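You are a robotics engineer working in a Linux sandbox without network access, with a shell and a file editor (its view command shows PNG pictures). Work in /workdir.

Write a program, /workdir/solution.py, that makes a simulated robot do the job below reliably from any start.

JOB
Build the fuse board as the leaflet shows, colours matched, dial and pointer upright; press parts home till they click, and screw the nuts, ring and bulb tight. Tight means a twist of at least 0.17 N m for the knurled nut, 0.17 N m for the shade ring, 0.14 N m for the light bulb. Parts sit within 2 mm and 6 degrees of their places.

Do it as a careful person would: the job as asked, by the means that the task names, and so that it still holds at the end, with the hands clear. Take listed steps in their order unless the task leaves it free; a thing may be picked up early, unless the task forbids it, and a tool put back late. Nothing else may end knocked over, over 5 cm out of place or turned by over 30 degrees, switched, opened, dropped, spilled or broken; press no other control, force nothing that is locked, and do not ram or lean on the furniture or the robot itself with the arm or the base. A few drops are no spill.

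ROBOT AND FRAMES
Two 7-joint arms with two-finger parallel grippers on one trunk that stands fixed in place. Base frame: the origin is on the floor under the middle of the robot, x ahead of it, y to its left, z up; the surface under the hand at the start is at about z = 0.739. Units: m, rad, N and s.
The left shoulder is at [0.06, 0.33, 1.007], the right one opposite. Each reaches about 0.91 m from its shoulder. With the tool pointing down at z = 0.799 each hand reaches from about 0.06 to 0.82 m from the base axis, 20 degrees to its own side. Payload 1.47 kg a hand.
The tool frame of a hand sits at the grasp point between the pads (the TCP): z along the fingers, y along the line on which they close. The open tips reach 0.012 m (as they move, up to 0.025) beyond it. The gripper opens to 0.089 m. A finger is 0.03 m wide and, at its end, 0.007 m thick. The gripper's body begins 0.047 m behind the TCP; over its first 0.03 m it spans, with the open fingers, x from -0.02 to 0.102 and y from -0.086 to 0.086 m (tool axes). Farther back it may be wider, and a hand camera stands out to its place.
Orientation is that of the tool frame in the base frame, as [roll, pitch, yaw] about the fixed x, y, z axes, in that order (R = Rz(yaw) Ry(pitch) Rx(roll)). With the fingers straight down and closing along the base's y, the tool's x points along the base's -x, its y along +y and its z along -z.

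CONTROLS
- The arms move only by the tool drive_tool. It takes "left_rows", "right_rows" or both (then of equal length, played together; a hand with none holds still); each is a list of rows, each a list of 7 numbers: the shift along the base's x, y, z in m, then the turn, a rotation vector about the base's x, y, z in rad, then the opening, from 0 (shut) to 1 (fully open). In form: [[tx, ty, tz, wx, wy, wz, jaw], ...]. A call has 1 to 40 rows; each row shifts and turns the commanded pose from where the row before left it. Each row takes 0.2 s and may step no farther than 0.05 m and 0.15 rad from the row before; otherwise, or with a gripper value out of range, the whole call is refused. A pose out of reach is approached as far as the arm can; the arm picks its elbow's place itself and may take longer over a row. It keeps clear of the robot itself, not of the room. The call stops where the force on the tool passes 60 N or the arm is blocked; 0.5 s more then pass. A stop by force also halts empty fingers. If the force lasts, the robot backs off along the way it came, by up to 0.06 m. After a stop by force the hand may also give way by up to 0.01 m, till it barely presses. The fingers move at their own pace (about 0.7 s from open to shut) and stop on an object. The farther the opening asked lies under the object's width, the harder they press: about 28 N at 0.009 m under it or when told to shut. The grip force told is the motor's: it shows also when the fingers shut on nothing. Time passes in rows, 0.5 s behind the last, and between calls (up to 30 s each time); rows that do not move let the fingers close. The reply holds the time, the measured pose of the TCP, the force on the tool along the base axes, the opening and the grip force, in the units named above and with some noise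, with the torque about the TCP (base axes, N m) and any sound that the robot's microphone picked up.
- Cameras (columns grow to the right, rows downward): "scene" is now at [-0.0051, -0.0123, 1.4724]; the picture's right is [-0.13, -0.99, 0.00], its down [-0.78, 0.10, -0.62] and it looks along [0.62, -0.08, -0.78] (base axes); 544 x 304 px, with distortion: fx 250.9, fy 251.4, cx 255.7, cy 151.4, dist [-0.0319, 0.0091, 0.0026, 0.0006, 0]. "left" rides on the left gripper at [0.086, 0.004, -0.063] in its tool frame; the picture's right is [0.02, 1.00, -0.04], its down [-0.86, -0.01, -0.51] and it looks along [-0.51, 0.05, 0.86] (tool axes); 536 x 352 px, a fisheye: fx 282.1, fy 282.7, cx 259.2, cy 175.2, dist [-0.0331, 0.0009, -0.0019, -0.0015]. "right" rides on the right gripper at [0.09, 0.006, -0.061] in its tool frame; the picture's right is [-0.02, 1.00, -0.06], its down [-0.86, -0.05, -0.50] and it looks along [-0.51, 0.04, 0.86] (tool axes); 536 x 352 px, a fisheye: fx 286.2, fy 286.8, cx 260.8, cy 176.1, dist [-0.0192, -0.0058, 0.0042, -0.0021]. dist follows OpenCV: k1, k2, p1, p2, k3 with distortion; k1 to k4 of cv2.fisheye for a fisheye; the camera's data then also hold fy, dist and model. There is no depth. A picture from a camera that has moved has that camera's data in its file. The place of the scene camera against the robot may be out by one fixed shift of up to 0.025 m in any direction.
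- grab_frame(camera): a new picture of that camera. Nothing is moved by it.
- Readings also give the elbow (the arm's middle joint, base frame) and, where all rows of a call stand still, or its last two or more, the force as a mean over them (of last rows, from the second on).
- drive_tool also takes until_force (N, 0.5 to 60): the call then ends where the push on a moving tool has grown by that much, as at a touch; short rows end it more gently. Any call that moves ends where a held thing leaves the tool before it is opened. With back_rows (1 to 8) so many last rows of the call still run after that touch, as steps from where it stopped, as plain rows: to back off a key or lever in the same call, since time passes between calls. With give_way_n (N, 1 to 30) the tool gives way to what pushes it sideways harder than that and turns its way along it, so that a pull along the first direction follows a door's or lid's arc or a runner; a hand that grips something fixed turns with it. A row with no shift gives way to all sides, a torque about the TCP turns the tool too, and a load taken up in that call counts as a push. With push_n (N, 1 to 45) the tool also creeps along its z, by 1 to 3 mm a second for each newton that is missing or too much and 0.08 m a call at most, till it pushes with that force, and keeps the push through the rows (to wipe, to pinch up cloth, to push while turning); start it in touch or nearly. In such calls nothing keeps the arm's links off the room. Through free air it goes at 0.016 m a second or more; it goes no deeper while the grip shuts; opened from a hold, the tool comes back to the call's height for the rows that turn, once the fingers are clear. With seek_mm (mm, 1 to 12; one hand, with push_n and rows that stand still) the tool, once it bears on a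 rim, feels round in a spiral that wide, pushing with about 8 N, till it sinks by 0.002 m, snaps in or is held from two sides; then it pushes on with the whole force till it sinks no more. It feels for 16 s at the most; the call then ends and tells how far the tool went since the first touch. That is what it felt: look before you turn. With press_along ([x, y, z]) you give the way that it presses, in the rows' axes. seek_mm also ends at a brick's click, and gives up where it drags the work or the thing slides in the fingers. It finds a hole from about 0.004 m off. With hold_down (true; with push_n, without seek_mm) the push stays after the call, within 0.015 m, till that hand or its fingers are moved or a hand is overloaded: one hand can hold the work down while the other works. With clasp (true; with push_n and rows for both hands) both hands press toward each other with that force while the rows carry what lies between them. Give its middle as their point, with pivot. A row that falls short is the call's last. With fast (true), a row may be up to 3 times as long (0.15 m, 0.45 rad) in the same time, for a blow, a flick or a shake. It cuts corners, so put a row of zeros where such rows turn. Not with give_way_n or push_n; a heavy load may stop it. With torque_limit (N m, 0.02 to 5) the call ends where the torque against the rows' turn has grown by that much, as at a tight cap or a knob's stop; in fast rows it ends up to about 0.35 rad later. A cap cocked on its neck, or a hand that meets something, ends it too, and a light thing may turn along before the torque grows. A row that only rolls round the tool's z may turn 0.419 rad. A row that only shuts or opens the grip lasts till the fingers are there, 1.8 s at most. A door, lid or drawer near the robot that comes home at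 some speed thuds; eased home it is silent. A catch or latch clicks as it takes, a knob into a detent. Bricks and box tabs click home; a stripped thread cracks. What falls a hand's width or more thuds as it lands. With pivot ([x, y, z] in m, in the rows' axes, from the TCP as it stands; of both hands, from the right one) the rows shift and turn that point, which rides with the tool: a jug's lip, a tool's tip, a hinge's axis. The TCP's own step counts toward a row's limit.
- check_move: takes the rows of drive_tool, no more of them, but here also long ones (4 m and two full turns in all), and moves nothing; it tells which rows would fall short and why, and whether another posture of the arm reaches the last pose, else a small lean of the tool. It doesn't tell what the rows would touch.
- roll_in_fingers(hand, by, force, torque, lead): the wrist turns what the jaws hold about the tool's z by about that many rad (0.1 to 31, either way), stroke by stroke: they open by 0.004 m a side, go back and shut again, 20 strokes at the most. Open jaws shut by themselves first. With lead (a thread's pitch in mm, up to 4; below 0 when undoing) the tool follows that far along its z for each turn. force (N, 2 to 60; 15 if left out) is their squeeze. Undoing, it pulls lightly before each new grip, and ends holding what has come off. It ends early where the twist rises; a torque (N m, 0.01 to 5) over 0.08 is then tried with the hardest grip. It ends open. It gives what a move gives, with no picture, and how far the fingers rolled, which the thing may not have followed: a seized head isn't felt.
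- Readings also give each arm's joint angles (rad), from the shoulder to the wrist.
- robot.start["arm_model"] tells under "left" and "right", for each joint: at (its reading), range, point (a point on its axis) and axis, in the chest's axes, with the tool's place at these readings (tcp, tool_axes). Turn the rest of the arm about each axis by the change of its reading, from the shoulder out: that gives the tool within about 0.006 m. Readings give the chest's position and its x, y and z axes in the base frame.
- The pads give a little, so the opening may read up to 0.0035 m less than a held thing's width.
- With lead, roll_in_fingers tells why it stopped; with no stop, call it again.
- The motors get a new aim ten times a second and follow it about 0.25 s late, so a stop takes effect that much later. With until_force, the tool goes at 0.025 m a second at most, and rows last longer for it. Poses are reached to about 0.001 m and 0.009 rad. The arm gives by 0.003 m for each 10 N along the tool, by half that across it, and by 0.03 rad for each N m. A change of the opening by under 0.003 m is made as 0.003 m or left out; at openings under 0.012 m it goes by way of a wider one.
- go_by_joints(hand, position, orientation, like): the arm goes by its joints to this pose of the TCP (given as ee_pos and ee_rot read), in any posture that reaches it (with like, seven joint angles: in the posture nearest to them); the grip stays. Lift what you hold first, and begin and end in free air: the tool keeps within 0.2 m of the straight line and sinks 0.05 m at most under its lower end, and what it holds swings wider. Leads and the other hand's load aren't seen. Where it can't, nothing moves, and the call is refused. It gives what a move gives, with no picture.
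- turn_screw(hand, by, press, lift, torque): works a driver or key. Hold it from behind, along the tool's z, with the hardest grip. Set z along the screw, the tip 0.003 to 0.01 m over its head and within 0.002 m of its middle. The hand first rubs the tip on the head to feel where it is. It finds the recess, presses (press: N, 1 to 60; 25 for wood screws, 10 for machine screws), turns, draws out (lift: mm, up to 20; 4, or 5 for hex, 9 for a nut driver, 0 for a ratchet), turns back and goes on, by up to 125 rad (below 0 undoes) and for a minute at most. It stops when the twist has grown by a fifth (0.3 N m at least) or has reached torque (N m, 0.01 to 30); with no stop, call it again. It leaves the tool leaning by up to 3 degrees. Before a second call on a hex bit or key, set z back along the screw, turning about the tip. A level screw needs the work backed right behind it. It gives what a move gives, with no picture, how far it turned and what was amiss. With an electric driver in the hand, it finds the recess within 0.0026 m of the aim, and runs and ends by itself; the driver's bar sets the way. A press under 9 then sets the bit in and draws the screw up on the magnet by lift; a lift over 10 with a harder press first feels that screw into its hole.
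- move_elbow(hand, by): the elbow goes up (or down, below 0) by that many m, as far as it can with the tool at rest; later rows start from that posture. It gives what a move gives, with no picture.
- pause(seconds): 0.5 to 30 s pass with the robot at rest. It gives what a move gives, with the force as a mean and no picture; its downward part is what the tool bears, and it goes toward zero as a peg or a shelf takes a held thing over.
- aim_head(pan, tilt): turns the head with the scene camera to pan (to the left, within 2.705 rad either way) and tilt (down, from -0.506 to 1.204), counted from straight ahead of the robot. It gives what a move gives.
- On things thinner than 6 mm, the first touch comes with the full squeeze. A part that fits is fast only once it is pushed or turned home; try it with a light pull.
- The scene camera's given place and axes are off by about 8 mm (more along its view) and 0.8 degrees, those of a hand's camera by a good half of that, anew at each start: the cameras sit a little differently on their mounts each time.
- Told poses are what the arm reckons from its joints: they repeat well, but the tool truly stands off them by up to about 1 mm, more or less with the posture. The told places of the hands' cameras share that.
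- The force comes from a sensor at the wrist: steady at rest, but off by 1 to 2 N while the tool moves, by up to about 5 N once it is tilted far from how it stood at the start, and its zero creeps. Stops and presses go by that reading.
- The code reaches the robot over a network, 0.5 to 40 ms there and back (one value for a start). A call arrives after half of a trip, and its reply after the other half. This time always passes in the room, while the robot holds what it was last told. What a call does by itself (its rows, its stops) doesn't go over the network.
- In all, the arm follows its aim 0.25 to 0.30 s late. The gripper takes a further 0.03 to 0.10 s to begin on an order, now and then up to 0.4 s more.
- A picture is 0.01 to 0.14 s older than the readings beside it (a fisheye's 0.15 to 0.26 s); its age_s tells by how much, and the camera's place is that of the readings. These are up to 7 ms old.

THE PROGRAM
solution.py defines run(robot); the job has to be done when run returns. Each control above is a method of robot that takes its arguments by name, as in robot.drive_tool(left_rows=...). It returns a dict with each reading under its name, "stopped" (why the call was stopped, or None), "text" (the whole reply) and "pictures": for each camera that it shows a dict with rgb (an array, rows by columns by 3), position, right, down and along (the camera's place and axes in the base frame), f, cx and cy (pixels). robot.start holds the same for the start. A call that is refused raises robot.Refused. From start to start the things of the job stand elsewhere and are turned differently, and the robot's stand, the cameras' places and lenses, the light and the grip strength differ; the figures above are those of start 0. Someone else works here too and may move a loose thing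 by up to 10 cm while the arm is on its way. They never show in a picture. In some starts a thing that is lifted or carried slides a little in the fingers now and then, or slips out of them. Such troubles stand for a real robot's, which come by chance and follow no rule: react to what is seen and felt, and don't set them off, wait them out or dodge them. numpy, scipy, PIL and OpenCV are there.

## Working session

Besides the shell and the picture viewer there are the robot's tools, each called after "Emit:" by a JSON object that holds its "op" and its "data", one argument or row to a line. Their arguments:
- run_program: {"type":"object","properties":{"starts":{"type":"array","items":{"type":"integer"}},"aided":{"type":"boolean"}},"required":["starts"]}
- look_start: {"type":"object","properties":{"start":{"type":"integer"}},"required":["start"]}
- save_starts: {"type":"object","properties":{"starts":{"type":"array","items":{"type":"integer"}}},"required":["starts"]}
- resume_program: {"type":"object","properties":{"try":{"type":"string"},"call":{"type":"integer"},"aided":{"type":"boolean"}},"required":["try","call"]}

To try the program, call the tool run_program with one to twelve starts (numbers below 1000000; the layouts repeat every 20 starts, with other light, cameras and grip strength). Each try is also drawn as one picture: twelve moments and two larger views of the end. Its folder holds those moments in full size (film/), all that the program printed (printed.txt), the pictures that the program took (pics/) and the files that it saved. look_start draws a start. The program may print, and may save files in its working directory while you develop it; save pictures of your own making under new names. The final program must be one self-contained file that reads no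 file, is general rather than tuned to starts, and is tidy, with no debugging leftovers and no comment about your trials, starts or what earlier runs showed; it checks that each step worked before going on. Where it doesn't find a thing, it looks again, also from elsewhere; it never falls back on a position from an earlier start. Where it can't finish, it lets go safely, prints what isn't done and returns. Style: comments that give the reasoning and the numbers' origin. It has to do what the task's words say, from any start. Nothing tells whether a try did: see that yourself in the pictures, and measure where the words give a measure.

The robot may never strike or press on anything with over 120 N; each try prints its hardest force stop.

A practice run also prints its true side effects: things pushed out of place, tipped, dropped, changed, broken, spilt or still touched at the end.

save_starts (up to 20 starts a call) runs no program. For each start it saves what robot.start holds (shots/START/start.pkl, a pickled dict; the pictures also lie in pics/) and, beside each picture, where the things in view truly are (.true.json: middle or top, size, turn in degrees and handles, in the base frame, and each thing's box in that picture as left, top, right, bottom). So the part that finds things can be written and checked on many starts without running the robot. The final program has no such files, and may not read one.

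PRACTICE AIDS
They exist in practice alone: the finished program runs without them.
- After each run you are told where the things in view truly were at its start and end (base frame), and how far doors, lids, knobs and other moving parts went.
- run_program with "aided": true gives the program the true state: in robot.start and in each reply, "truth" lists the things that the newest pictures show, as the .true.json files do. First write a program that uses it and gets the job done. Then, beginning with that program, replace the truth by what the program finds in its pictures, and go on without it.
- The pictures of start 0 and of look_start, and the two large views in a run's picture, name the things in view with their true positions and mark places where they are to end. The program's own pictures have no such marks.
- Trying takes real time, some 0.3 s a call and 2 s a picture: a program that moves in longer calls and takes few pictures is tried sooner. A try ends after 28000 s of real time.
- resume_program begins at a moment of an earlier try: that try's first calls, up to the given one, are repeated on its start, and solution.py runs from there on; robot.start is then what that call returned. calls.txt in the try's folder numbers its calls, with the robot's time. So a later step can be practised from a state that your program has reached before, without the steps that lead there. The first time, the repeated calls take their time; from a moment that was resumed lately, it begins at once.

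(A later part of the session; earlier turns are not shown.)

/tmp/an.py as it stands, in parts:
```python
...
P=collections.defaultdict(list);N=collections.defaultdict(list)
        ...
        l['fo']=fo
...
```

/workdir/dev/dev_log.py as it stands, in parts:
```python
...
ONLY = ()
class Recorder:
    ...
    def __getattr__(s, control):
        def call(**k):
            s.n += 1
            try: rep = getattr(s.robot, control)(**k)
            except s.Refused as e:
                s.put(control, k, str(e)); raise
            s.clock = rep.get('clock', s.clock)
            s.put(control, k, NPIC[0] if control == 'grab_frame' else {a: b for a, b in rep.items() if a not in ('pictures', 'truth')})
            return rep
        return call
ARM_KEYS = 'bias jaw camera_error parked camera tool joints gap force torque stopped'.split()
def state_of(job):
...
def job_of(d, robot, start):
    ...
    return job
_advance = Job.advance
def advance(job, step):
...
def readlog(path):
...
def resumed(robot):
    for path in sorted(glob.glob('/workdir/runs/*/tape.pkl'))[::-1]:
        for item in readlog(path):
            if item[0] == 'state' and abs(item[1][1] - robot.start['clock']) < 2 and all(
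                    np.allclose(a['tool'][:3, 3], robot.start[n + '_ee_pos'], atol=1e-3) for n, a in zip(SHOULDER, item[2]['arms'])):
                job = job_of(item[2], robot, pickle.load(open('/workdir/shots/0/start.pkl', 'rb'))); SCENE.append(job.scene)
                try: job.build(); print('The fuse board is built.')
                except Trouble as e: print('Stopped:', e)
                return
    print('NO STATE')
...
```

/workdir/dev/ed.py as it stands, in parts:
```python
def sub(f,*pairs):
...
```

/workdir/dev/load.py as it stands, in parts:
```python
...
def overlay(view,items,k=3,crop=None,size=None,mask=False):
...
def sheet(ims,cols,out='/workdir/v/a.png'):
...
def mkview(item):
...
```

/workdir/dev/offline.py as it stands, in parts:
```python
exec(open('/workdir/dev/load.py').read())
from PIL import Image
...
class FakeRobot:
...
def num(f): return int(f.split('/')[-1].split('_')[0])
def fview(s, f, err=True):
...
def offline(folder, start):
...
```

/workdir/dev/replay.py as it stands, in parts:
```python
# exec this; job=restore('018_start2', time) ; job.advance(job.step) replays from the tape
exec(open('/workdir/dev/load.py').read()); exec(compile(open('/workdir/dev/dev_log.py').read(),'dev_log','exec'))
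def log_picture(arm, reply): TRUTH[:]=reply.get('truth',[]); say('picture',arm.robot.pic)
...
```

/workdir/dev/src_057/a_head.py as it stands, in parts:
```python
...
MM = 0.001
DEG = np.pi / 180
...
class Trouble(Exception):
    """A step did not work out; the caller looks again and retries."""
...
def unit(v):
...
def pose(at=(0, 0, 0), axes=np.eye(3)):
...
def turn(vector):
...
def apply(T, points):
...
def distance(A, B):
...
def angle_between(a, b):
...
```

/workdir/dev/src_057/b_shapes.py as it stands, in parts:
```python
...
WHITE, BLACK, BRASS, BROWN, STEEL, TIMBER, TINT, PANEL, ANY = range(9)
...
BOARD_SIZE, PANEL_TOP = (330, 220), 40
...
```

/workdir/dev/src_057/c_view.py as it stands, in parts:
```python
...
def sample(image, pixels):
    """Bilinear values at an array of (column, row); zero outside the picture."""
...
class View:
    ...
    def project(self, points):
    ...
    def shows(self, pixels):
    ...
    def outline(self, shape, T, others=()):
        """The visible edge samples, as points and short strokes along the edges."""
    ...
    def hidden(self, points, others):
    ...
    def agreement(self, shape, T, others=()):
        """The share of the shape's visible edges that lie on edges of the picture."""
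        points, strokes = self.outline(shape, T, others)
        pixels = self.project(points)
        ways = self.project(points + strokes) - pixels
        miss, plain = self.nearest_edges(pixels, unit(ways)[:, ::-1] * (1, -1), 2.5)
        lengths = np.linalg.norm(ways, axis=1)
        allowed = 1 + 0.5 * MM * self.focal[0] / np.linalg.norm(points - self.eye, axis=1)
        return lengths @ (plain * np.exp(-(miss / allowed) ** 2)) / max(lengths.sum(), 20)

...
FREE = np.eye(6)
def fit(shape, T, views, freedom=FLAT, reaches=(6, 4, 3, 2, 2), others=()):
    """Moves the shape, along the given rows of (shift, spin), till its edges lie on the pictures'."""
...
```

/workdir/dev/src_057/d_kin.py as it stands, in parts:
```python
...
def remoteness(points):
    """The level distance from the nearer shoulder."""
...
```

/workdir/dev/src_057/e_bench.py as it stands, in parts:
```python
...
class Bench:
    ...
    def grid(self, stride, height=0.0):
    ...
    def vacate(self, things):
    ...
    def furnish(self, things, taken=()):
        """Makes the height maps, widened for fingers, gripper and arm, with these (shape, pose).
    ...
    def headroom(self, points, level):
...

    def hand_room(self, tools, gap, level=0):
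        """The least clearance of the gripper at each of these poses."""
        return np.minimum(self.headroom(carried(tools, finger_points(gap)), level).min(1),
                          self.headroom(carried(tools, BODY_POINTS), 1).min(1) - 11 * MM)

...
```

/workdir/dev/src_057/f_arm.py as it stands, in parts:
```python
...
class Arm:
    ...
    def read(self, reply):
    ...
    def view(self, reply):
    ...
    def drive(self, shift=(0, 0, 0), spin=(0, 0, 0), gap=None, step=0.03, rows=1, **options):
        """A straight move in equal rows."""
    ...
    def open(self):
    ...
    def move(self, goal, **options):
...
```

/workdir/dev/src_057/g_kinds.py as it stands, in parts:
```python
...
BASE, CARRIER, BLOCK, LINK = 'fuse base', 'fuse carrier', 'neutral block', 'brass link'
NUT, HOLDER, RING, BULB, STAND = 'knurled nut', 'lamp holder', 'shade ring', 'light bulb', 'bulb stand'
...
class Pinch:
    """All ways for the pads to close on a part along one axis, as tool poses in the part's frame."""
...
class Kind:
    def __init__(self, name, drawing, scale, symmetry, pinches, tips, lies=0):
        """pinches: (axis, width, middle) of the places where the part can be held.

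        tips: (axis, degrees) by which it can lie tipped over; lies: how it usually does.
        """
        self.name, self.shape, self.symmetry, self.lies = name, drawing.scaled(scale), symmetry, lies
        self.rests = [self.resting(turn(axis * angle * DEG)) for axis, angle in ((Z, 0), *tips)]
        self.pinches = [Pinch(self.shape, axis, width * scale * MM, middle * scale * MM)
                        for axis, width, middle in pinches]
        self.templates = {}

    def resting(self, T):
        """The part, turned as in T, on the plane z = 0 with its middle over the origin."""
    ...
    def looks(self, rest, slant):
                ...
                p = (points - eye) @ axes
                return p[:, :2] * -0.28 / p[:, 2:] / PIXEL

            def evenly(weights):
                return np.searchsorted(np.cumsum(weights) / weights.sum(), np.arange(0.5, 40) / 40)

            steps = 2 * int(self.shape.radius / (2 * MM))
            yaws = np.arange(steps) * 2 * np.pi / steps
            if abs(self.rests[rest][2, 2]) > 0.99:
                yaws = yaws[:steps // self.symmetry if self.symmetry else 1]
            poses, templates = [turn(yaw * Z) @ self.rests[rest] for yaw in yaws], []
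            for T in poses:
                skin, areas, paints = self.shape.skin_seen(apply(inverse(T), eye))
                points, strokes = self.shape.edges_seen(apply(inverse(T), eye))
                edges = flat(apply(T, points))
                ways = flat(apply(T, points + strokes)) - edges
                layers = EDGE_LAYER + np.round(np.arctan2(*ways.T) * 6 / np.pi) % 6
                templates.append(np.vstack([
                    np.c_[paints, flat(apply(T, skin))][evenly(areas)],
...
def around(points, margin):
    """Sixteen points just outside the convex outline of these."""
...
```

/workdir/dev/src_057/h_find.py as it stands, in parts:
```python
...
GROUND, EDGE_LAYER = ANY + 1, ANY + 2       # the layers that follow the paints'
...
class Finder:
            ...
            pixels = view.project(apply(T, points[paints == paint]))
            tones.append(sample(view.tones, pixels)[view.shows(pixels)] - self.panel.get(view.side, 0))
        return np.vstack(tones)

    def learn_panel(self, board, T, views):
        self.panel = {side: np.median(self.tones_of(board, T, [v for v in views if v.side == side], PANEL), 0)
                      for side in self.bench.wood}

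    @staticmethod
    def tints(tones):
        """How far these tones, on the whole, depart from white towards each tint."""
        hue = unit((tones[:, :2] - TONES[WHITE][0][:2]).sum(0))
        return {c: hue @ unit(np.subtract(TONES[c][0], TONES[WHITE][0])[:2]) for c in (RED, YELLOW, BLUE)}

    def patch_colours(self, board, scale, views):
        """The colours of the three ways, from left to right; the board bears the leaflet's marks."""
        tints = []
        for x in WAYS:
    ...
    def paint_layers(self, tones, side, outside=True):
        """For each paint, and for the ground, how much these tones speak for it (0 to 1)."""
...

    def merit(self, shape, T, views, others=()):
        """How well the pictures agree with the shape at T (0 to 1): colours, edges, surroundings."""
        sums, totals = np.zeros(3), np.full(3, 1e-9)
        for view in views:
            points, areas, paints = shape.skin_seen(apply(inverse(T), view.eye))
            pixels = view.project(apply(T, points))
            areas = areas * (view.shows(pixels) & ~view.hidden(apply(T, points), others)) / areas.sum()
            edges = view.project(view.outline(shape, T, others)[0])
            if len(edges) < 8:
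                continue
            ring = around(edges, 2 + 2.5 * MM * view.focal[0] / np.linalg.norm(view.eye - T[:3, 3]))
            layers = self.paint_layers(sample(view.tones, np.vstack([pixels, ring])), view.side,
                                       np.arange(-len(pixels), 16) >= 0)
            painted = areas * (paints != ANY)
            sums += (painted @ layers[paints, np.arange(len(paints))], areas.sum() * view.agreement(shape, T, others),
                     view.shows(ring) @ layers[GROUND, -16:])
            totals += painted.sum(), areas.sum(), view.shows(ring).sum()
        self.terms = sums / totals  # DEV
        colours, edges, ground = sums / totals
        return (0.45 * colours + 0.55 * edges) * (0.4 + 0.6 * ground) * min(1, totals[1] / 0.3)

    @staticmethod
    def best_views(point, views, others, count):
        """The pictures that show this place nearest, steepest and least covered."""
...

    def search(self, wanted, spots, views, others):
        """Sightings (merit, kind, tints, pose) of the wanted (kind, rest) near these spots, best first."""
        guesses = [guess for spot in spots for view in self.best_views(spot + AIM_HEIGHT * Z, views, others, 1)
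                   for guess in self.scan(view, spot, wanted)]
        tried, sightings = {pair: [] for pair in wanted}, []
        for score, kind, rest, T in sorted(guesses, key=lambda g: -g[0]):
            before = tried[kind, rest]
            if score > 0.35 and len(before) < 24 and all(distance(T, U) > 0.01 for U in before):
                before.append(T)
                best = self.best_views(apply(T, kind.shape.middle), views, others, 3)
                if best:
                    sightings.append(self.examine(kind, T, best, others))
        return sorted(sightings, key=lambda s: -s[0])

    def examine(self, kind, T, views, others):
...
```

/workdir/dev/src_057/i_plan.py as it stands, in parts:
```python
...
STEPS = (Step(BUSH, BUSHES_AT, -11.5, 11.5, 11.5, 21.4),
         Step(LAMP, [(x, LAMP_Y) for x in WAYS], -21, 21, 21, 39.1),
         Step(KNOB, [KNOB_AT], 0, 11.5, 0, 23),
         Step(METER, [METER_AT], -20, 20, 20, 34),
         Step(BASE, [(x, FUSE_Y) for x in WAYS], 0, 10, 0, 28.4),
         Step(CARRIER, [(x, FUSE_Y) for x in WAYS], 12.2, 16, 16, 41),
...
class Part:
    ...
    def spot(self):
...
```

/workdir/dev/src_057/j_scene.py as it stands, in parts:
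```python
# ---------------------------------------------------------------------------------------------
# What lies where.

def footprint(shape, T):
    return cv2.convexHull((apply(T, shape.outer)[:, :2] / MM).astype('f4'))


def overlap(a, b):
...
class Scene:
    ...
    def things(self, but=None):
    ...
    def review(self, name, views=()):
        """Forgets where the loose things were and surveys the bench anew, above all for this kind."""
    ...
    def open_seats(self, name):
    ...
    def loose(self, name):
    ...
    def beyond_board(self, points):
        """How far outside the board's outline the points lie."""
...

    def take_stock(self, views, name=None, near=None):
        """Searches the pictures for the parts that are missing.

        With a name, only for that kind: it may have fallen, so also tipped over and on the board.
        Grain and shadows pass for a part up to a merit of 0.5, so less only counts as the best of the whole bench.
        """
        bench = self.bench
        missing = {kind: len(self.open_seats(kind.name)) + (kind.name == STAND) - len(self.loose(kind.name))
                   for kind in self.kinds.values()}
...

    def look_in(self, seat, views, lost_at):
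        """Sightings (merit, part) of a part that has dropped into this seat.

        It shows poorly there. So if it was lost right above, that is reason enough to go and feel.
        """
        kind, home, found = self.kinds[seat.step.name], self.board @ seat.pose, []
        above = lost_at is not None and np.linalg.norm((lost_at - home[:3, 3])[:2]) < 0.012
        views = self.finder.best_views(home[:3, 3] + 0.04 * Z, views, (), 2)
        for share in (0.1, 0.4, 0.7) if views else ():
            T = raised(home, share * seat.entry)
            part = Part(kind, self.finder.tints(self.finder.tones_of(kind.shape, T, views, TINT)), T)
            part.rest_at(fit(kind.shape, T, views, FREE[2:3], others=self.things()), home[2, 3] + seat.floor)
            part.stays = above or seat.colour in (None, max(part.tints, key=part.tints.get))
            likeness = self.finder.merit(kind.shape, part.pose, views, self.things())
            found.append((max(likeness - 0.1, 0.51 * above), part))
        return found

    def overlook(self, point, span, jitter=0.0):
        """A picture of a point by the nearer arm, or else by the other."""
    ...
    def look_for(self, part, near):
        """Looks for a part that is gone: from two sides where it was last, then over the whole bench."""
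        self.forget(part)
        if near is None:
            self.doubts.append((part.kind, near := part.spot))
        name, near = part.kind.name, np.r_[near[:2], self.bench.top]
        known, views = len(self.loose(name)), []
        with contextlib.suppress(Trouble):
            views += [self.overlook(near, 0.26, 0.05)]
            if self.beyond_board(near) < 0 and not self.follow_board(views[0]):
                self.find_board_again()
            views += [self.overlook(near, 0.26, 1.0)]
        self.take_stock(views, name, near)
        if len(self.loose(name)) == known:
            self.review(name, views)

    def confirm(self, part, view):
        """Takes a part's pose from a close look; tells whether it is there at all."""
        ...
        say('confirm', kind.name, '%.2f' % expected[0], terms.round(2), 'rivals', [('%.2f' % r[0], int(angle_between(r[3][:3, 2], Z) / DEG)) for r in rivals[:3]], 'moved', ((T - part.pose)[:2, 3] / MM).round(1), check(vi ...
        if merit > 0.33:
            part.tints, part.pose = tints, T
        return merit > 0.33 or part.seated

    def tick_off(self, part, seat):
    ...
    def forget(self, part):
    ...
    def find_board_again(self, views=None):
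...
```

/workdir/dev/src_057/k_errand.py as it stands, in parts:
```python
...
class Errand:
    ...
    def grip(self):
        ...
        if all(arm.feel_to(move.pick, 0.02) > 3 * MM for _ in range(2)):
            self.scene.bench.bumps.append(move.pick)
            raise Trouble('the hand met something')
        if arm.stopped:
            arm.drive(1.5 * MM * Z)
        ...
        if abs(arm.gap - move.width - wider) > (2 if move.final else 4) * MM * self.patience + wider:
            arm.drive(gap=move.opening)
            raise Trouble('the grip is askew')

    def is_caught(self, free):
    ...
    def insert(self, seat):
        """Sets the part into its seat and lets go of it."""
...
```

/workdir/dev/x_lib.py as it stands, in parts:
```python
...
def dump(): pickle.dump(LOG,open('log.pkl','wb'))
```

```bash
cd /workdir && cat > /tmp/an2.py <<'EOF'
import sys; sys.path.insert(0,'/tmp')
from an import *
Pp=[l for k in P if k!='bulb stand' for l in P[k] if not (l['fo'].endswith('142') and abs(l['at'][1]+.465)<.01)]
Nn=[l for k in N if k!='bulb stand' for l in N[k] if not (l['fo'].endswith('142') and abs(l['at'][1]+.17)<.02)]
Pp+=[l for l in N['knurled nut'] if l['fo'].endswith('142') and abs(l['at'][1]+.167)<.005 and l['at'][0]>.7]
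def f(l,cap,b,wood,p=1):
    c,e,g=l['terms']; g=l['wood'][0] if wood else g
    return (0.45*min(c,cap*e)+0.55*e)*(b+(1-b)*g**p)
for a in ((99,.4,0),(99,.4,1),(99,.15,1),(99,0,1),(2,.15,1),(2,0,1),(1.6,.15,1),(2,.3,1,2),(2,.2,1,2)):
    t=np.sort([f(l,*a) for l in Pp]); n=np.sort([f(l,*a) for l in Nn if l['at'][1]>-.68])[::-1]; n2=np.sort([f(l,*a) for l in Nn if l['at'][1]<-.68])[::-1]
    print(a,t[[0,1,2,4,8,16,32]],n[[0,1,2,4,8,16,32]],(n>.3).sum(),n2[[0,1,2,4,8,16,32]],(n2>.3).sum())
a=(2,.15,1)
for S,sg in ((Pp,1),(Nn,-1)):
    for l in sorted(S,key=lambda l:sg*f(l,*a))[:14]: print('%.2f'%f(l,*a),l['fo'],l['kind'],l['terms'],'%.2f'%l['wood'][0],l['at'],l['n'])
    print()
EOF
python3 /tmp/an2.py; sed -n 135,175p src/b_shapes.py
```

```text
(99, 0.4, 0) [0.4  0.42 0.44 0.5  0.51 0.56 0.59] [0.65 0.64 0.62 0.62 0.61 0.6  0.59] 5435 [0.7  0.69 0.64 0.62 0.61 0.6  0.58] 2192
(99, 0.4, 1) [0.4  0.41 0.42 0.48 0.5  0.55 0.58] [0.6  0.58 0.58 0.56 0.56 0.54 0.53] 3946 [0.65 0.62 0.61 0.6  0.57 0.55 0.53] 1892
(99, 0.15, 1) [0.32 0.35 0.39 0.45 0.5  0.52 0.56] [0.5  0.5  0.5  0.49 0.48 0.47 0.45] 1316 [0.6  0.59 0.58 0.57 0.55 0.52 0.48] 731
(99, 0, 1) [0.26 0.31 0.37 0.42 0.48 0.51 0.56] [0.47 0.47 0.47 0.47 0.44 0.42 0.4 ] 461 [0.57 0.57 0.57 0.55 0.54 0.51 0.47] 376
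(2, 0.15, 1) [0.3  0.35 0.39 0.45 0.5  0.52 0.56] [0.5  0.5  0.5  0.49 0.48 0.47 0.45] 1060 [0.6  0.59 0.58 0.57 0.55 0.51 0.47] 692
(2, 0, 1) [0.25 0.3  0.37 0.42 0.48 0.51 0.56] [0.47 0.47 0.47 0.47 0.44 0.42 0.4 ] 374 [0.57 0.57 0.57 0.55 0.54 0.49 0.47] 349
(1.6, 0.15, 1) [0.26 0.3  0.37 0.42 0.5  0.52 0.56] [0.5  0.49 0.49 0.48 0.47 0.45 0.43] 684 [0.6  0.59 0.58 0.57 0.55 0.51 0.47] 572
(2, 0.3, 1, 2) [0.25 0.29 0.35 0.4  0.45 0.5  0.54] [0.47 0.47 0.47 0.43 0.4  0.39 0.37] 376 [0.57 0.54 0.53 0.53 0.51 0.47 0.45] 349
(2, 0.2, 1, 2) [0.2  0.24 0.33 0.39 0.43 0.48 0.52] [0.47 0.47 0.47 0.39 0.37 0.35 0.32] 80 [0.56 0.52 0.52 0.5  0.48 0.45 0.43] 213
0.30 043_start95 cable bush [0.91 0.41 0.69] 0.42 [0.25 0.25 0.75] 1
0.35 058_start144 cable bush [0.84 0.4  0.55] 0.52 [ 0.7  -0.65  0.76] 2
0.39 044_start102 pilot lamp [0.62 0.36 0.78] 0.78 [0.57 0.54 0.75] 2
0.40 058_start142 knurled nut [0.25 0.53 1.  ] 1.00 [ 0.74 -0.17  0.75] 3
0.45 040_start25 cable bush [0.7  0.54 0.77] 0.68 [ 0.75 -0.13  0.74] 3
0.48 043_start97 shade ring [0.64 0.37 0.97] 0.97 [0.43 0.25 0.75] 3
0.48 043_start95 fuse carrier [0.81 0.37 0.88] 0.88 [ 0.77 -0.31  0.75] 3
0.49 058_start143 shade ring [0.52 0.54 0.91] 0.91 [0.75 0.09 0.74] 3
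0.50 044_start101 shade ring [0.62 0.41 1.  ] 1.00 [ 0.46 -0.2   0.74] 3
0.50 040_start29 knurled nut [0.45 0.55 1.  ] 1.00 [ 0.76 -0.03  0.75] 2
0.50 040_start29 brass link [0.11 0.83 1.  ] 1.00 [ 0.34 -0.18  0.75] 3
0.50 043_start81 shade ring [0.64 0.39 1.  ] 1.00 [ 0.46 -0.2   0.75] 3
0.51 041_start67 voltmeter [0.83 0.66 0.66] 0.65 [0.58 0.2  0.76] 3
0.51 043_start83 shade ring [0.6  0.51 0.93] 0.93 [0.75 0.09 0.74] 3

0.60 040_start29 knurled nut [0.84 0.71 0.84] 0.74 [ 0.55 -0.87  0.75] 1
0.59 041_start72 knurled nut [0.77 0.59 0.85] 0.85 [ 0.58 -0.86  0.74] 1
0.58 040_start38 pilot lamp [0.66 0.71 0.82] 0.82 [ 0.58 -0.9   0.75] 1
0.58 044_start111 knurled nut [0.49 0.68 0.97] 0.97 [ 0.61 -0.85  0.75] 1
0.57 045_start122 knurled nut [0.84 0.67 0.72] 0.72 [ 0.74 -0.88  0.75] 1
0.56 041_start71 knurled nut [0.79 0.59 0.8 ] 0.80 [ 0.61 -0.85  0.75] 1
0.56 041_start62 brass link [0.58 0.69 0.86] 0.86 [ 0.78 -0.9   0.74] 1
0.56 041_start72 knurled nut [0.75 0.58 0.82] 0.82 [ 0.63 -0.86  0.74] 1
0.55 044_start102 brass link [0.52 0.66 0.92] 0.92 [ 0.78 -0.9   0.74] 1
0.53 045_start122 brass link [0.72 0.58 0.79] 0.79 [ 0.75 -0.88  0.74] 1
0.53 041_start72 brass link [0.7  0.53 0.84] 0.84 [ 0.6  -0.86  0.74] 1
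0.52 044_start111 knurled nut [0.48 0.62 0.93] 0.93 [ 0.57 -0.84  0.75] 1
0.52 057_start131 brass link [0.69 0.67 0.73] 0.72 [ 0.62 -0.89  0.74] 1
0.52 041_start70 knurled nut [0.55 0.58 0.89] 0.89 [ 0.44 -0.89  0.75] 1

        here = normals @ points.T.astype('f4') - offsets[:, None]
        slope = (normals @ eye.astype('f4') - offsets)[:, None] - here + 1e-12
        meet = -here / slope
        enter = np.maximum.reduceat(np.where(slope < 0, meet, 0), self.first_plane)
        leave = np.minimum.reduceat(np.where(slope > 0, meet, 1), self.first_plane)
        hit = enter < leave
        if piece is not None:
            hit[piece.astype(int), np.arange(len(points))] = False
        return hit.any(0)

    def edges_seen(self, eye):
        """Points on, and strokes along, the outlines and painted edges that the eye sees."""
        e = self.edges
        sight = eye - e[:, :3]
        d1, d2 = dot(sight, e[:, 6:9]), dot(sight, e[:, 9:12])
        keep = (d1 * d2 < 0) | ((d1 > 0) & (e[:, 14] > 0))
        e, d1, d2 = e[keep], np.abs(d1[keep, None]), np.abs(d2[keep, None])
        points = e[:, :3] + e[:, 12:13] * unit(e[:, 6:9] * d2 + e[:, 9:12] * d1)
        free = ~self.hides(points, eye, e[:, 15])
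        return points[free], e[free, 3:6] * e[free, 13:14]

    def skin_seen(self, eye):
        """Points, apparent areas and paints of the skin that the eye sees."""
        facing = dot(unit(eye - self.skin[:, :3]), self.skin[:, 3:6])
        s, facing = self.skin[facing > 0.2], facing[facing > 0.2]
        free = ~self.hides(s[:, :3], eye, s[:, 8])
        return s[free, :3], s[free, 6] * facing[free], s[free, 7].astype(int)


# Places on the board's panel.
BOARD_SIZE, PANEL_TOP = (330, 220), 40
WAYS = (-55, 0, 55)
LAMP_Y, PATCH_Y, FUSE_Y = 68, 37, -18
METER_AT, KNOB_AT, HOLDER_AT, NEUTRAL_AT = (-118, 55), (-118, -40), (120, 62), (120, -44)
BUSHES_AT = ((-28, -86), (28, -86))
STUDS_AT = ((120, -12), (120, -76))


def draw_board():
    def peg(at, r, top, paint):
        s.turned([(r, PANEL_TOP), (r, top - 1.5), (r - 1, top)], paint, at)
```

```bash
cd /workdir && python3 - <<'EOF'
import sys; sys.path.insert(0,'/workdir/dev')
from ed import sub
sub('src/h_find.py','''        """How well the pictures agree with the shape at T (0 to 1): colours, edges, surroundings."""
        sums, totals = np.zeros(3), np.full(3, 1e-9)
''','''        """How well the pictures agree with the shape at T (0 to 1): colours, edges, bare ground all round."""
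        sums, totals, corners = np.zeros(3), np.full(3, 1e-9), apply(T, shape.outer)
        level = min(corners[:, 2].min(), self.bench.top + PANEL_TOP * MM) + 3 * MM
''','''            edges = view.project(view.outline(shape, T, others)[0])
            if len(edges) < 8:
                continue
            ring = around(edges, 2 + 2.5 * MM * view.focal[0] / np.linalg.norm(view.eye - T[:3, 3]))
            layers = self.paint_layers(sample(view.tones, np.vstack([pixels, ring])), view.side,
                                       np.arange(-len(pixels), 16) >= 0)
            painted = areas * (paints != ANY)
            sums += (painted @ layers[paints, np.arange(len(paints))], areas.sum() * view.agreement(shape, T, others),
                     view.shows(ring) @ layers[GROUND, -16:])
            totals += painted.sum(), areas.sum(), view.shows(ring).sum()
''','''            if len(view.outline(shape, T, others)[0]) < 8:
                continue
            # The ring lies on the ground, 2.5 mm and two pixels outside of what the shape covers there.
            rays, sight = corners - view.eye, view.eye - corners.mean(0)
            margin = (2.5 * MM + 2 * np.linalg.norm(sight) / view.focal[0]) / max(0.7, unit(sight)[2])
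            ring = around(view.eye[:2] + rays[:, :2] * (level - view.eye[2]) / rays[:, 2:], margin)
            ring = np.insert(ring, 2, level, 1)
            layers = self.paint_layers(sample(view.tones, np.vstack([pixels, view.project(ring)])), view.side,
                                       np.arange(-len(pixels), 16) >= 0)
            bare = layers[GROUND, -16:] - layers[PANEL, -16:] * (level < self.bench.top + 0.02)
            bare[view.hidden(ring, others)] = 0.85      # a known neighbour says next to nothing against it
            painted, shown = areas * (paints != ANY), view.shows(view.project(ring))
            sums += (painted @ layers[paints, np.arange(len(paints))], areas.sum() * view.agreement(shape, T, others),
                     shown @ bare)
            totals += painted.sum(), areas.sum(), shown.sum()
''','''        return (0.45 * colours + 0.55 * edges) * (0.4 + 0.6 * ground) * min(1, totals[1] / 0.3)
''','''        # Inside a larger thing of the same colour, only the lack of edges and of ground tells against it.
        return (0.45 * min(colours, 2 * edges) + 0.55 * edges) * (0.2 + 0.8 * ground ** 2) * min(1, totals[1] / 0.3)
''')
EOF
cat > dev/tapes.py <<'EOF'
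exec(open('/workdir/dev/offline.py').read())
import re,functools,zlib,textwrap
_d=open('/workdir/dev/dev_log.py').read()
exec(_d[_d.index("ARM_KEYS ="):_d.index("_advance = Job")]); ONLY=()
make_kinds=functools.lru_cache(2)(make_kinds)
_o=open('/workdir/dev/src_057/h_find.py').read()
exec(textwrap.dedent(_o[_o.index("    def merit("):_o.index("    @staticmethod\n    def best_views")]).replace('def merit','def old_merit'))
START0=pickle.load(open('/workdir/shots/0/start.pkl','rb'))
def job_from(d):
    r=FakeRobot(); r.start=START0
    return job_of(d,r,START0)
EOF
cat > /tmp/cl.py <<'EOF'
exec(open('/workdir/dev/tapes.py').read())
say=lambda *a:None
out=[]
for path in sorted(glob.glob('/workdir/runs/04[0134]_*/tape.pkl'))[int(sys.argv[1])::2]:
    tape=readlog(path); log=readlog(path.replace('tape','log')); st=None
    for it in tape:
        if it[0]=='state': st=it
        elif it[0]=='grab_frame' and st:
            s=job_from(st[2]).scene; name=st[1][2]; st=None
            if not s.loose(name): continue
            p=sorted(s.loose(name),key=lambda p:p.seated)[-1]
            v=mkview(log[it[2]]); o=s.things(p)
            try:
                m,k,_,T=s.finder.examine(p.kind,p.pose,[v],o); t=s.finder.terms
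                mo=old_merit(s.finder,k.shape,T,[v],o)
            except Exception as e: print(path,it[2],e); continue
            out.append((path.split('/')[-2],it[2],name,p.seated,m,mo,t,s.finder.terms[2],p.spot))
pickle.dump(out,open(f'/tmp/cl{sys.argv[1]}.pkl','wb'))
EOF
(python3 /tmp/cl.py 0 &) ; time python3 /tmp/cl.py 1; sleep 15; cat > /tmp/cl2.py <<'EOF'
import pickle,numpy as np
np.set_printoptions(precision=2,suppress=True)
o=sum([pickle.load(open(f'/tmp/cl{i}.pkl','rb')) for i in (0,1)],[])
print(len(o))
for x in sorted([x for x in o if x[5]>.33],key=lambda x:x[4])[:32]: print(*x[:4],'%.2f old %.2f'%x[4:6],x[6],'%.2f'%x[7],x[8])
EOF
python3 /tmp/cl2.py
```

```text
1494
041_start63 56 fuse carrier False 0.11 old 0.37 [0.63 0.26 0.31] 0.77 [ 0.82 -0.57  0.73]
041_start63 58 fuse carrier False 0.14 old 0.45 [0.68 0.32 0.38] 0.90 [ 0.82 -0.6   0.73]
040_start25 102 light bulb False 0.15 old 0.33 [0.59 0.21 0.63] 0.80 [ 0.59 -0.39  0.73]
041_start63 63 fuse carrier False 0.16 old 0.47 [0.67 0.44 0.35] 0.78 [ 0.84 -0.63  0.73]
041_start63 64 fuse carrier False 0.17 old 0.53 [0.85 0.37 0.38] 0.85 [ 0.84 -0.63  0.73]
041_start71 110 light bulb False 0.17 old 0.40 [0.81 0.19 0.74] 0.75 [ 0.67 -0.38  0.74]
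040_start53 129 knurled nut False 0.21 old 0.33 [0.54 0.34 0.6 ] 0.62 [ 0.65 -0.4   0.74]
041_start63 60 fuse carrier False 0.21 old 0.48 [0.59 0.47 0.5 ] 0.85 [ 0.83 -0.6   0.73]
041_start63 59 fuse carrier False 0.21 old 0.48 [0.59 0.47 0.5 ] 0.85 [ 0.82 -0.6   0.73]
040_start34 105 light bulb False 0.23 old 0.47 [0.85 0.21 0.82] 0.89 [0.34 0.   0.75]
040_start38 90 fuse base False 0.24 old 0.33 [0.51 0.25 0.76] 0.84 [ 0.35 -0.08  0.74]
043_start94 107 light bulb False 0.24 old 0.44 [0.78 0.24 0.8 ] 0.85 [0.33 0.   0.75]
040_start35 30 pilot lamp False 0.26 old 0.34 [0.6  0.3  0.71] 0.65 [ 0.34 -0.    0.74]
040_start53 127 knurled nut False 0.26 old 0.43 [0.83 0.31 0.69] 0.67 [ 0.65 -0.4   0.74]
044_start99 107 light bulb False 0.27 old 0.48 [0.86 0.25 0.83] 0.85 [ 0.64 -0.35  0.74]
040_start20 60 fuse base False 0.29 old 0.39 [0.63 0.39 0.69] 0.64 [ 0.38 -0.03  0.74]
040_start53 172 light bulb False 0.30 old 0.45 [0.81 0.28 0.82] 0.77 [ 0.36 -0.04  0.74]
041_start62 98 shade ring False 0.30 old 0.39 [0.62 0.21 1.  ] 0.99 [0.65 0.46 0.74]
041_start63 138 shade ring False 0.30 old 0.41 [0.38 0.52 0.75] 0.81 [0.75 0.09 0.73]
040_start20 115 knurled nut False 0.31 old 0.52 [0.89 0.21 1.  ] 1.00 [ 0.36 -0.    0.74]
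041_start62 150 shade ring False 0.31 old 0.35 [0.35 0.37 0.92] 0.97 [0.69 0.2  0.74]
041_start62 160 shade ring False 0.33 old 0.44 [0.69 0.29 0.84] 0.90 [ 0.73 -0.04  0.74]
043_start94 24 pilot lamp False 0.34 old 0.34 [0.36 0.4  0.93] 0.84 [0.39 0.28 0.75]
040_start20 20 pilot lamp False 0.34 old 0.46 [0.74 0.36 0.76] 0.80 [ 0.36 -0.02  0.74]
043_start81 100 shade ring False 0.35 old 0.36 [0.56 0.25 0.96] 0.88 [ 0.46 -0.2   0.74]
043_start83 104 shade ring False 0.35 old 0.44 [0.45 0.56 0.78] 0.78 [0.75 0.09 0.73]
043_start85 115 shade ring False 0.36 old 0.35 [0.44 0.3  1.  ] 1.00 [ 0.75 -0.38  0.73]
044_start113 103 light bulb False 0.36 old 0.50 [0.85 0.26 0.97] 0.92 [ 0.39 -0.06  0.74]
044_start102 26 pilot lamp False 0.37 old 0.48 [0.74 0.35 0.82] 0.86 [0.34 0.01 0.74]
041_start62 155 shade ring False 0.37 old 0.46 [0.63 0.39 0.82] 0.87 [0.72 0.06 0.74]
043_start80 31 pilot lamp False 0.37 old 0.40 [0.65 0.32 0.87] 0.77 [ 0.36 -0.01  0.74]
040_start20 31 pilot lamp False 0.37 old 0.47 [0.74 0.35 0.81] 0.82 [0.36 0.01 0.74]
real	1m16.822s
user	1m8.575s
sys	0m1.872s
```

```bash
cd /workdir && python3 - <<'EOF'
import sys; sys.path.insert(0,'/workdir/dev')
from ed import sub
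sub('src/g_kinds.py','''        self.pinches = [Pinch(''','''        # Lodged on other things, it can lie at any tilt. Its rests come first, and keep their numbers.
        self.tilts = self.rests + [self.resting(turn(angle * DEG * Y)) for angle in (22, 45, 67, 112, 135, 157)]
        self.pinches = [Pinch(''',
'''            if abs(self.rests[rest][2, 2]) > 0.99:''','''            if abs(self.tilts[rest][2, 2]) > 0.99:''',
'''[turn(yaw * Z) @ self.rests[rest] for yaw in yaws]''','''[turn(yaw * Z) @ self.tilts[rest] for yaw in yaws]''')
sub('src/e_bench.py','''    def hand_room(self, tools, gap, level=0):''','''    def bears(self, shape, T):
        """Whether the shape could lie like this: its skin about touches something, and its core doesn't."""
        skin, middle = apply(T, shape.skin[:, :3]), apply(T, shape.middle)
        return self.headroom(skin, 0).min() < 4 * MM and np.mean(self.headroom((skin + middle) / 2, 0) < 0) < 0.1

    def hand_room(self, tools, gap, level=0):''')
sub('src/h_find.py','''    def search(self, wanted, spots, views, others):
''','''    def search(self, wanted, spots, views, others, lodged=False):
''','''            if score > 0.35 and len(before) < 24 and all(distance(T, U) > 0.01 for U in before):
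''','''            if (score > 0.35 and len(before) < 24 and all(distance(T, U) > 0.01 for U in before)
                    and (not lodged or self.bench.bears(kind.shape, T))):
''','''                if best:
                    sightings.append(self.examine(kind, T, best, others))
''','''                if len(best) > lodged:      # it takes two pictures to tell a height
                    if lodged:
                        T = fit(kind.shape, T, best, FREE, (8, 8, 6, 6, 4, 4, 3, 3, 2), others)
                    sightings.append(self.examine(kind, T, best, others))
''')
s=open('src/j_scene.py').read()
a=s.index("    def take_stock("); b=s.index("    def look_in(")
s=s[:a]+'''    def missing(self, kind):
        return len(self.open_seats(kind.name)) + (kind.name == STAND) > len(self.loose(kind.name))

    def take_stock(self, views, name=None, near=None):
        """Searches the pictures for the parts that are missing.

        With a name, above all for that kind: it may have fallen, so also tipped over and on the board.
        A sighting that isn't sure only counts as the best of the whole bench.
        """
        bench = self.bench
        wanted = [(kind, rest) for kind in filter(self.missing, self.kinds.values())
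                  for rest in (range(len(kind.rests)) if kind.name == name else [kind.lies])]
        spots = bench.grid(16)[cv2.blur((bench.maps[0] == 0).astype('f4'), (41, 41))[::16, ::16] > 0.05]
        spots = spots[self.beyond_board(spots) > -0.02]
        if name:
            spots = np.vstack([spots, self.over_panel(0)])
        spots = spots[remoteness(spots) < 0.95]
        if near is not None:
            spots = spots[np.linalg.norm((spots - near)[:, :2], axis=1) < 0.25]
        fitted = [footprint(self.kinds[seat.step.name].shape, self.board @ seat.pose) for seat in self.done]
        found = [(merit, Part(kind, tints, T))
                 for merit, kind, tints, T in self.finder.search(wanted, spots, views, self.things())
                 if all(overlap(footprint(kind.shape, T), outline) < 0.5 for outline in fitted)]
        for seat in self.open_seats(name):
            found += self.look_in(seat, views, near)
        self.admit(found, SURE)
        if near is None:
            if name and self.missing(self.kinds[name]):
                found += self.look_on_board(self.kinds[name], views)
            self.admit(found, FAINT)
        self.furnish()

    def over_panel(self, height):
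        spots = self.bench.grid(16, PANEL_TOP * self.scale * MM + height)
        return spots[self.beyond_board(spots) < 0.02]

    def admit(self, found, least):
        """Takes the best of these sightings (merit, part) for the missing parts, where they have room."""
        for merit, part in sorted(((self.trusted(*sighting), sighting[1]) for sighting in found), key=lambda f: -f[0]):
            on_panel = part.ground > self.bench.top + 0.01
            if on_panel == (self.beyond_board(part.spot) < 0) and self.missing(part.kind) and merit > least:
                outline = footprint(part.kind.shape, part.pose)
                if all(overlap(outline, footprint(*thing)) < 0.15 for thing in self.things()[int(on_panel):]):
                    self.parts.append(part)
                    say('found', part.kind.name, part.spot, '%.2f tilt %.0f' % (merit, angle_between(part.pose[:3, 2], Z) / DEG))  # DEV

    def doubt(self, part):
        self.doubts.append((part.kind, part.spot))

    def trusted(self, merit, part):
        """A sighting counts less among the other job's things at the far right, a poor one where it misled before."""
        doubts = sum(kind is part.kind and np.linalg.norm(spot - part.spot) < 0.04 for kind, spot in self.doubts)
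        return merit * 0.8 ** (doubts * (merit < 0.55) + 2 * (part.spot[1] < -0.68))

    def look_on_board(self, kind, views):
        """Sightings (merit, part) of a part that has lodged on or between the fitted ones."""
        for corner in itertools.product((-0.07, 0.07), (-0.05, 0.05), [0.06]):
            with contextlib.suppress(Trouble):
                views = [*views, self.overlook(apply(self.board, corner), 0.22, 0.1)]
        self.furnish()
        spots = np.vstack([self.over_panel(height) for height in np.arange(5) * 0.011])
        wanted = [(kind, tilt) for tilt in range(len(kind.tilts))]
        return [(merit, Part(kind, tints, T))
                for merit, _, tints, T in self.finder.search(wanted, spots, views, self.things(), lodged=True)
                if self.bench.bears(kind.shape, T)]

'''+s[b:]
open('src/j_scene.py','w').write(s)
sub('src/j_scene.py','''# What lies where.

''','''# What lies where.

SURE, FAINT = 0.45, 0.25    # merits: parts mostly have over 0.55, while grain and other things seldom reach 0.4


''','''            self.doubts.append((part.kind, near := part.spot))
''','''            self.doubt(part)
            near = part.spot
''','''        if merit > 0.33:
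            part.tints, part.pose = tints, T
        return merit > 0.33 or part.seated''','''        if seen := merit > FAINT + 0.05:
            part.tints, part.pose = tints, T
        return seen or part.seated''')
sub('src/k_errand.py','''            self.scene.bench.bumps.append(move.pick)
''','''            self.scene.bench.bumps.append(move.pick)
            self.scene.doubt(self.part)
''','''            arm.drive(gap=move.opening)
            raise Trouble('the grip is askew')''','''            arm.drive(gap=move.opening)
            self.scene.doubt(self.part)
            raise Trouble('the grip is askew')''')
EOF
cat >> dev/offline.py <<'EOF'
def tick_until(s, name, keep=None):
    """ticks off all seats before this step, and those of it whose colour is not in keep"""
    for seat in list(s.seats):
        if STEPS.index(seat.step) > [t.name for t in STEPS].index(name) or seat.step.name == name and (keep is None or seat.colour in keep): continue
        p = max(s.loose(seat.step.name), key=lambda p: p.tints.get(seat.colour, 0)); s.bench.vacate([(p.kind.shape, p.pose)]); s.tick_off(p, seat)
EOF
cat > /tmp/b.py <<'EOF'
exec(open('/workdir/dev/offline.py').read())
say0=say; say=lambda *a:None
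s,fs=offline('058_start143',143)
say=say0
tick_until(s,CARRIER,('blue',))
def no(*a): raise Trouble('x')
s.overlook=no
lob=s.look_on_board
def lob2(k,v):
    t=time.time(); r=lob(k,v); print('lodged search %.0f s'%(time.time()-t))
    for m,p in r[:6]: print('  %.2f'%m,apply(p.pose,k.shape.middle).round(3),int(angle_between(p.pose[:3,2],Z)/DEG))
    print('  false',['%.2f'%m for m,p in r if np.linalg.norm(apply(p.pose,k.shape.middle)-(0.597,0.059,0.815))>0.03][:5])
    return r
s.look_on_board=lob2
ims=[]
for lo,hi in ((844,879),(936,971),(1027,1063),(1109,1147)):
    vs=[fview(s,f) for f in fs if lo<=num(f)<=hi]
    s.survey=lambda j:vs
    s.review(CARRIER)
    for p in s.loose(CARRIER):
        ims+=[overlay(v,[(p.kind.shape,p.pose)],crop=(p.spot+.01*Z,0.06),size=300) for v in s.finder.best_views(p.spot+.02*Z,vs,(),2)]
sheet(ims,4)
EOF
time python3 /tmp/b.py
```

```text
    board found again [0.5864 0.0819] [0.66 0.62 0.63 0.73 0.72 0.   0.69 0.   0.68 0.72 0.67 0.59]
    found lamp holder [ 0.612 -0.259  0.735] 0.82 tilt 0
    found light bulb [ 0.3293 -0.2112  0.735 ] 0.79 tilt 78
    found knurled nut [ 0.6825 -0.3819  0.735 ] 0.78 tilt 0
    found brass link [ 0.3789 -0.0701  0.735 ] 0.78 tilt 0
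    found knurled nut [ 0.3744 -0.0164  0.735 ] 0.77 tilt 0
    found neutral block [0.6572 0.3081 0.735 ] 0.77 tilt 0
    found bulb stand [ 0.7183 -0.2876  0.735 ] 0.53 tilt 0
    found shade ring [0.7458 0.09   0.735 ] 0.49 tilt 0
lodged search 34 s
  0.62 [0.596 0.059 0.814] 132
  0.62 [0.596 0.06  0.815] 139
  0.62 [0.596 0.06  0.815] 139
  0.55 [0.596 0.058 0.812] 135
  0.54 [0.594 0.061 0.816] 45
  0.53 [0.593 0.059 0.815] 131
  false ['0.48', '0.47', '0.46', '0.46', '0.45']
    found fuse carrier [0.5959 0.0587 0.7937] 0.62 tilt 132
    board found again [0.5859 0.0816] [0.   0.71 0.7  0.71 0.66 0.64 0.   0.58 0.64 0.75 0.67 0.54]
    found neutral block [0.6567 0.3077 0.735 ] 0.80 tilt 0
    found lamp holder [ 0.6118 -0.2589  0.735 ] 0.79 tilt 0
    found brass link [ 0.3786 -0.071   0.735 ] 0.78 tilt 0
    found knurled nut [ 0.3734 -0.0164  0.735 ] 0.77 tilt 0
    found knurled nut [ 0.6823 -0.3822  0.735 ] 0.76 tilt 0
    found light bulb [ 0.3304 -0.2132  0.735 ] 0.67 tilt 78
    found bulb stand [ 0.718  -0.2872  0.735 ] 0.51 tilt 0
lodged search 26 s
  0.61 [0.596 0.06  0.816] 138
  0.56 [0.597 0.056 0.821] 109
  0.55 [0.595 0.061 0.813] 145
  0.54 [0.595 0.053 0.829] 112
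  0.53 [0.595 0.061 0.814] 144
  0.53 [0.596 0.054 0.791] 168
  false ['0.52', '0.50', '0.49', '0.47', '0.46']
    found fuse carrier [0.5956 0.0596 0.7939] 0.61 tilt 139
    found shade ring [0.7385 0.0889 0.735 ] 0.31 tilt 0
    board found again [0.5866 0.0817] [0.66 0.66 0.63 0.62 0.77 0.18 0.   0.68 0.6  0.71 0.68 0.59]
    found lamp holder [ 0.6117 -0.2595  0.735 ] 0.85 tilt 0
    found knurled nut [ 0.6827 -0.3822  0.735 ] 0.83 tilt 0
    found light bulb [ 0.329  -0.2114  0.735 ] 0.77 tilt 78
    found neutral block [0.6573 0.3079 0.735 ] 0.76 tilt 0
    found brass link [ 0.3788 -0.0708  0.735 ] 0.76 tilt 0
    found knurled nut [ 0.3739 -0.0166  0.735 ] 0.71 tilt 0
    found bulb stand [ 0.718  -0.2877  0.735 ] 0.52 tilt 0
    found shade ring [0.7462 0.0892 0.735 ] 0.47 tilt 0
lodged search 28 s
  0.59 [0.596 0.059 0.815] 138
  0.59 [0.596 0.059 0.815] 138
  0.59 [0.596 0.059 0.815] 138
  0.58 [0.597 0.059 0.816] 134
  0.56 [0.595 0.056 0.824] 113
  0.54 [0.599 0.053 0.834] 85
  false ['0.51', '0.45', '0.42', '0.42', '0.41']
    found fuse carrier [0.5963 0.0593 0.7937] 0.59 tilt 138
    board found again [0.5862 0.0815] [0.63 0.69 0.66 0.67 0.69 0.72 0.59 0.47 0.62 0.63 0.61 0.5 ]
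    found lamp holder [ 0.6119 -0.2584  0.735 ] 0.81 tilt 0
    found neutral block [0.657  0.3085 0.735 ] 0.81 tilt 0
    found brass link [ 0.3788 -0.0706  0.735 ] 0.79 tilt 0
    found knurled nut [ 0.3734 -0.0171  0.735 ] 0.75 tilt 0
    found light bulb [ 0.3285 -0.2108  0.735 ] 0.71 tilt 78
    found knurled nut [ 0.6824 -0.3815  0.735 ] 0.70 tilt 0
    found bulb stand [ 0.7175 -0.2866  0.735 ] 0.51 tilt 0
    found shade ring [0.7464 0.0892 0.735 ] 0.49 tilt 0
lodged search 33 s
  0.66 [0.596 0.06  0.817] 138
  0.66 [0.596 0.06  0.817] 138
  0.55 [0.596 0.06  0.816] 119
  0.54 [0.596 0.059 0.817] 127
  0.54 [0.596 0.057 0.823] 110
  0.54 [0.596 0.056 0.823] 105
  false ['0.47', '0.44', '0.44', '0.43', '0.43']
    found fuse carrier [0.5958 0.0597 0.7947] 0.66 tilt 139
real	4m33.283s
user	4m26.519s
sys	0m6.634s
```

```bash
cd /workdir && python3 - <<'EOF'
import sys; sys.path.insert(0,'/workdir/dev')
from ed import sub
sub('src/c_view.py','''        points, strokes = self.outline(shape, T, others)
        pixels = self.project(points)
        ways =''','''        return self.on_edges(*self.outline(shape, T, others))

    def sees_through(self, shape, T, behind):
        """The share of the edges of a known (shape, pose) that show, although this shape should cover them."""
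        points, strokes = self.outline(*behind)
        covered = self.hidden(points, [(shape, T)])
        return self.on_edges(points[covered], strokes[covered])

    def on_edges(self, points, strokes):
        pixels = self.project(points)
        ways =''')
EOF
cat > /tmp/b.py <<'EOF'
exec(open('/workdir/dev/offline.py').read())
say=lambda *a:None
s,fs=offline('058_start143',143)
tick_until(s,CARRIER,('blue',))
def no(*a): raise Trouble('x')
s.overlook=no
s.forget(s.loose(CARRIER)[0])
jobs=[(CARRIER,844,879),(CARRIER,936,971),(CARRIER,1027,1063),(BLOCK,844,879),(NUT,844,879),(HOLDER,936,971),(BULB,1027,1063),(RING,844,879),(LINK,936,971),(BASE,936,971)]
for name,lo,hi in jobs[int(sys.argv[1])::2]:
    vs=[fview(s,f) for f in fs if lo<=num(f)<=hi]
    s.find_board_again(vs); k=s.kinds[name]
    r=s.look_on_board(k,vs); print(name,lo)
    T_,F_=[],[]
    for m,p in r:
        bv=s.finder.best_views(apply(p.pose,k.shape.middle),vs,s.things(),3)
        th=np.mean([v.sees_through(k.shape,p.pose,s.things()[0]) for v in bv]); s.finder.merit(k.shape,p.pose,bv,s.things())
        d=np.linalg.norm(apply(p.pose,k.shape.middle)-(0.597,0.059,0.815))
        (T_ if d<0.04 else F_).append('%.2f e%.2f t%.2f'%(m,s.finder.terms[1],th))
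    print('  near',T_[:4]); print('  false',F_[:7],flush=True)
EOF
(python3 /tmp/b.py 0 > /tmp/b0.log &) ; python3 /tmp/b.py 1; sleep 20; cat /tmp/b0.log
```

```text
fuse carrier 936
  near ['0.61 e0.73 t0.20', '0.56 e0.57 t0.26', '0.55 e0.65 t0.21', '0.54 e0.48 t0.35']
  false ['0.52 e0.63 t0.66', '0.47 e0.51 t0.66', '0.46 e0.48 t0.65', '0.46 e0.49 t0.65', '0.46 e0.55 t0.62', '0.45 e0.56 t0.63', '0.44 e0.50 t0.67']
neutral block 844
  near ['0.55 e0.64 t0.52', '0.53 e0.55 t0.51', '0.52 e0.62 t0.52', '0.52 e0.62 t0.52']
  false ['0.47 e0.48 t0.66', '0.44 e0.40 t0.60', '0.44 e0.40 t0.60', '0.43 e0.41 t0.62', '0.42 e0.37 t0.62', '0.41 e0.37 t0.62', '0.41 e0.35 t0.68']
lamp holder 936
  near ['0.45 e0.43 t0.45', '0.43 e0.40 t0.51', '0.42 e0.36 t0.51', '0.42 e0.40 t0.38']
  false ['0.44 e0.44 t0.66', '0.44 e0.41 t0.73', '0.43 e0.49 t0.63', '0.43 e0.42 t0.65', '0.42 e0.39 t0.69', '0.41 e0.41 t0.67', '0.41 e0.45 t0.61']
shade ring 844
  near ['0.23 e0.57 t0.49', '0.17 e0.47 t0.39', '0.17 e0.43 t0.57', '0.17 e0.45 t0.54']
  false ['0.43 e0.57 t0.49', '0.32 e0.35 t0.15', '0.29 e0.47 t0.19', '0.29 e0.58 t0.93', '0.28 e0.58 t0.93', '0.27 e0.26 t0.45', '0.27 e0.57 t0.92']
fuse base 936
  near ['0.52 e0.46 t0.40', '0.51 e0.43 t0.40', '0.48 e0.63 t0.53', '0.47 e0.43 t0.37']
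  false ['0.41 e0.37 t0.60', '0.40 e0.43 t0.71', '0.40 e0.45 t0.66', '0.40 e0.46 t0.64', '0.39 e0.40 t0.66', '0.39 e0.41 t0.70', '0.39 e0.44 t0.62']
fuse carrier 844
  near ['0.62 e0.70 t0.29', '0.62 e0.74 t0.29', '0.62 e0.74 t0.29', '0.55 e0.58 t0.28']
  false ['0.48 e0.38 t0.88', '0.47 e0.53 t0.66', '0.46 e0.35 t0.88', '0.46 e0.52 t0.67', '0.45 e0.34 t0.88', '0.45 e0.48 t0.64', '0.45 e0.33 t0.88']
fuse carrier 1027
  near ['0.59 e0.74 t0.30', '0.59 e0.75 t0.30', '0.59 e0.74 t0.30', '0.58 e0.74 t0.29']
  false ['0.42 e0.46 t0.63', '0.42 e0.47 t0.63', '0.41 e0.43 t0.64', '0.41 e0.50 t0.65', '0.40 e0.41 t0.64', '0.40 e0.51 t0.64', '0.39 e0.49 t0.61']
knurled nut 844
  near ['0.21 e0.44 t0.77', '0.19 e0.39 t0.57', '0.18 e0.43 t0.70', '0.18 e0.41 t0.61']
  false ['0.32 e0.53 t0.70', '0.28 e0.38 t0.86', '0.28 e0.47 t0.75', '0.28 e0.43 t0.66', '0.28 e0.42 t0.71', '0.27 e0.43 t0.74', '0.26 e0.44 t0.65']
light bulb 1027
  near ['0.49 e0.45 t0.39', '0.46 e0.42 t0.38', '0.45 e0.42 t0.39', '0.43 e0.43 t0.41']
  false ['0.40 e0.44 t0.57', '0.40 e0.46 t0.63', '0.38 e0.40 t0.66', '0.38 e0.39 t0.55', '0.37 e0.40 t0.68', '0.37 e0.41 t0.73', '0.36 e0.30 t0.66']
brass link 936
  near ['0.23 e0.45 t0.44', '0.22 e0.39 t0.64', '0.20 e0.44 t0.36', '0.18 e0.36 t0.60']
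  false ['0.25 e0.42 t0.85', '0.24 e0.40 t0.73', '0.23 e0.40 t0.77', '0.23 e0.37 t0.78', '0.22 e0.37 t0.71', '0.22 e0.32 t0.83', '0.22 e0.36 t0.54']
```

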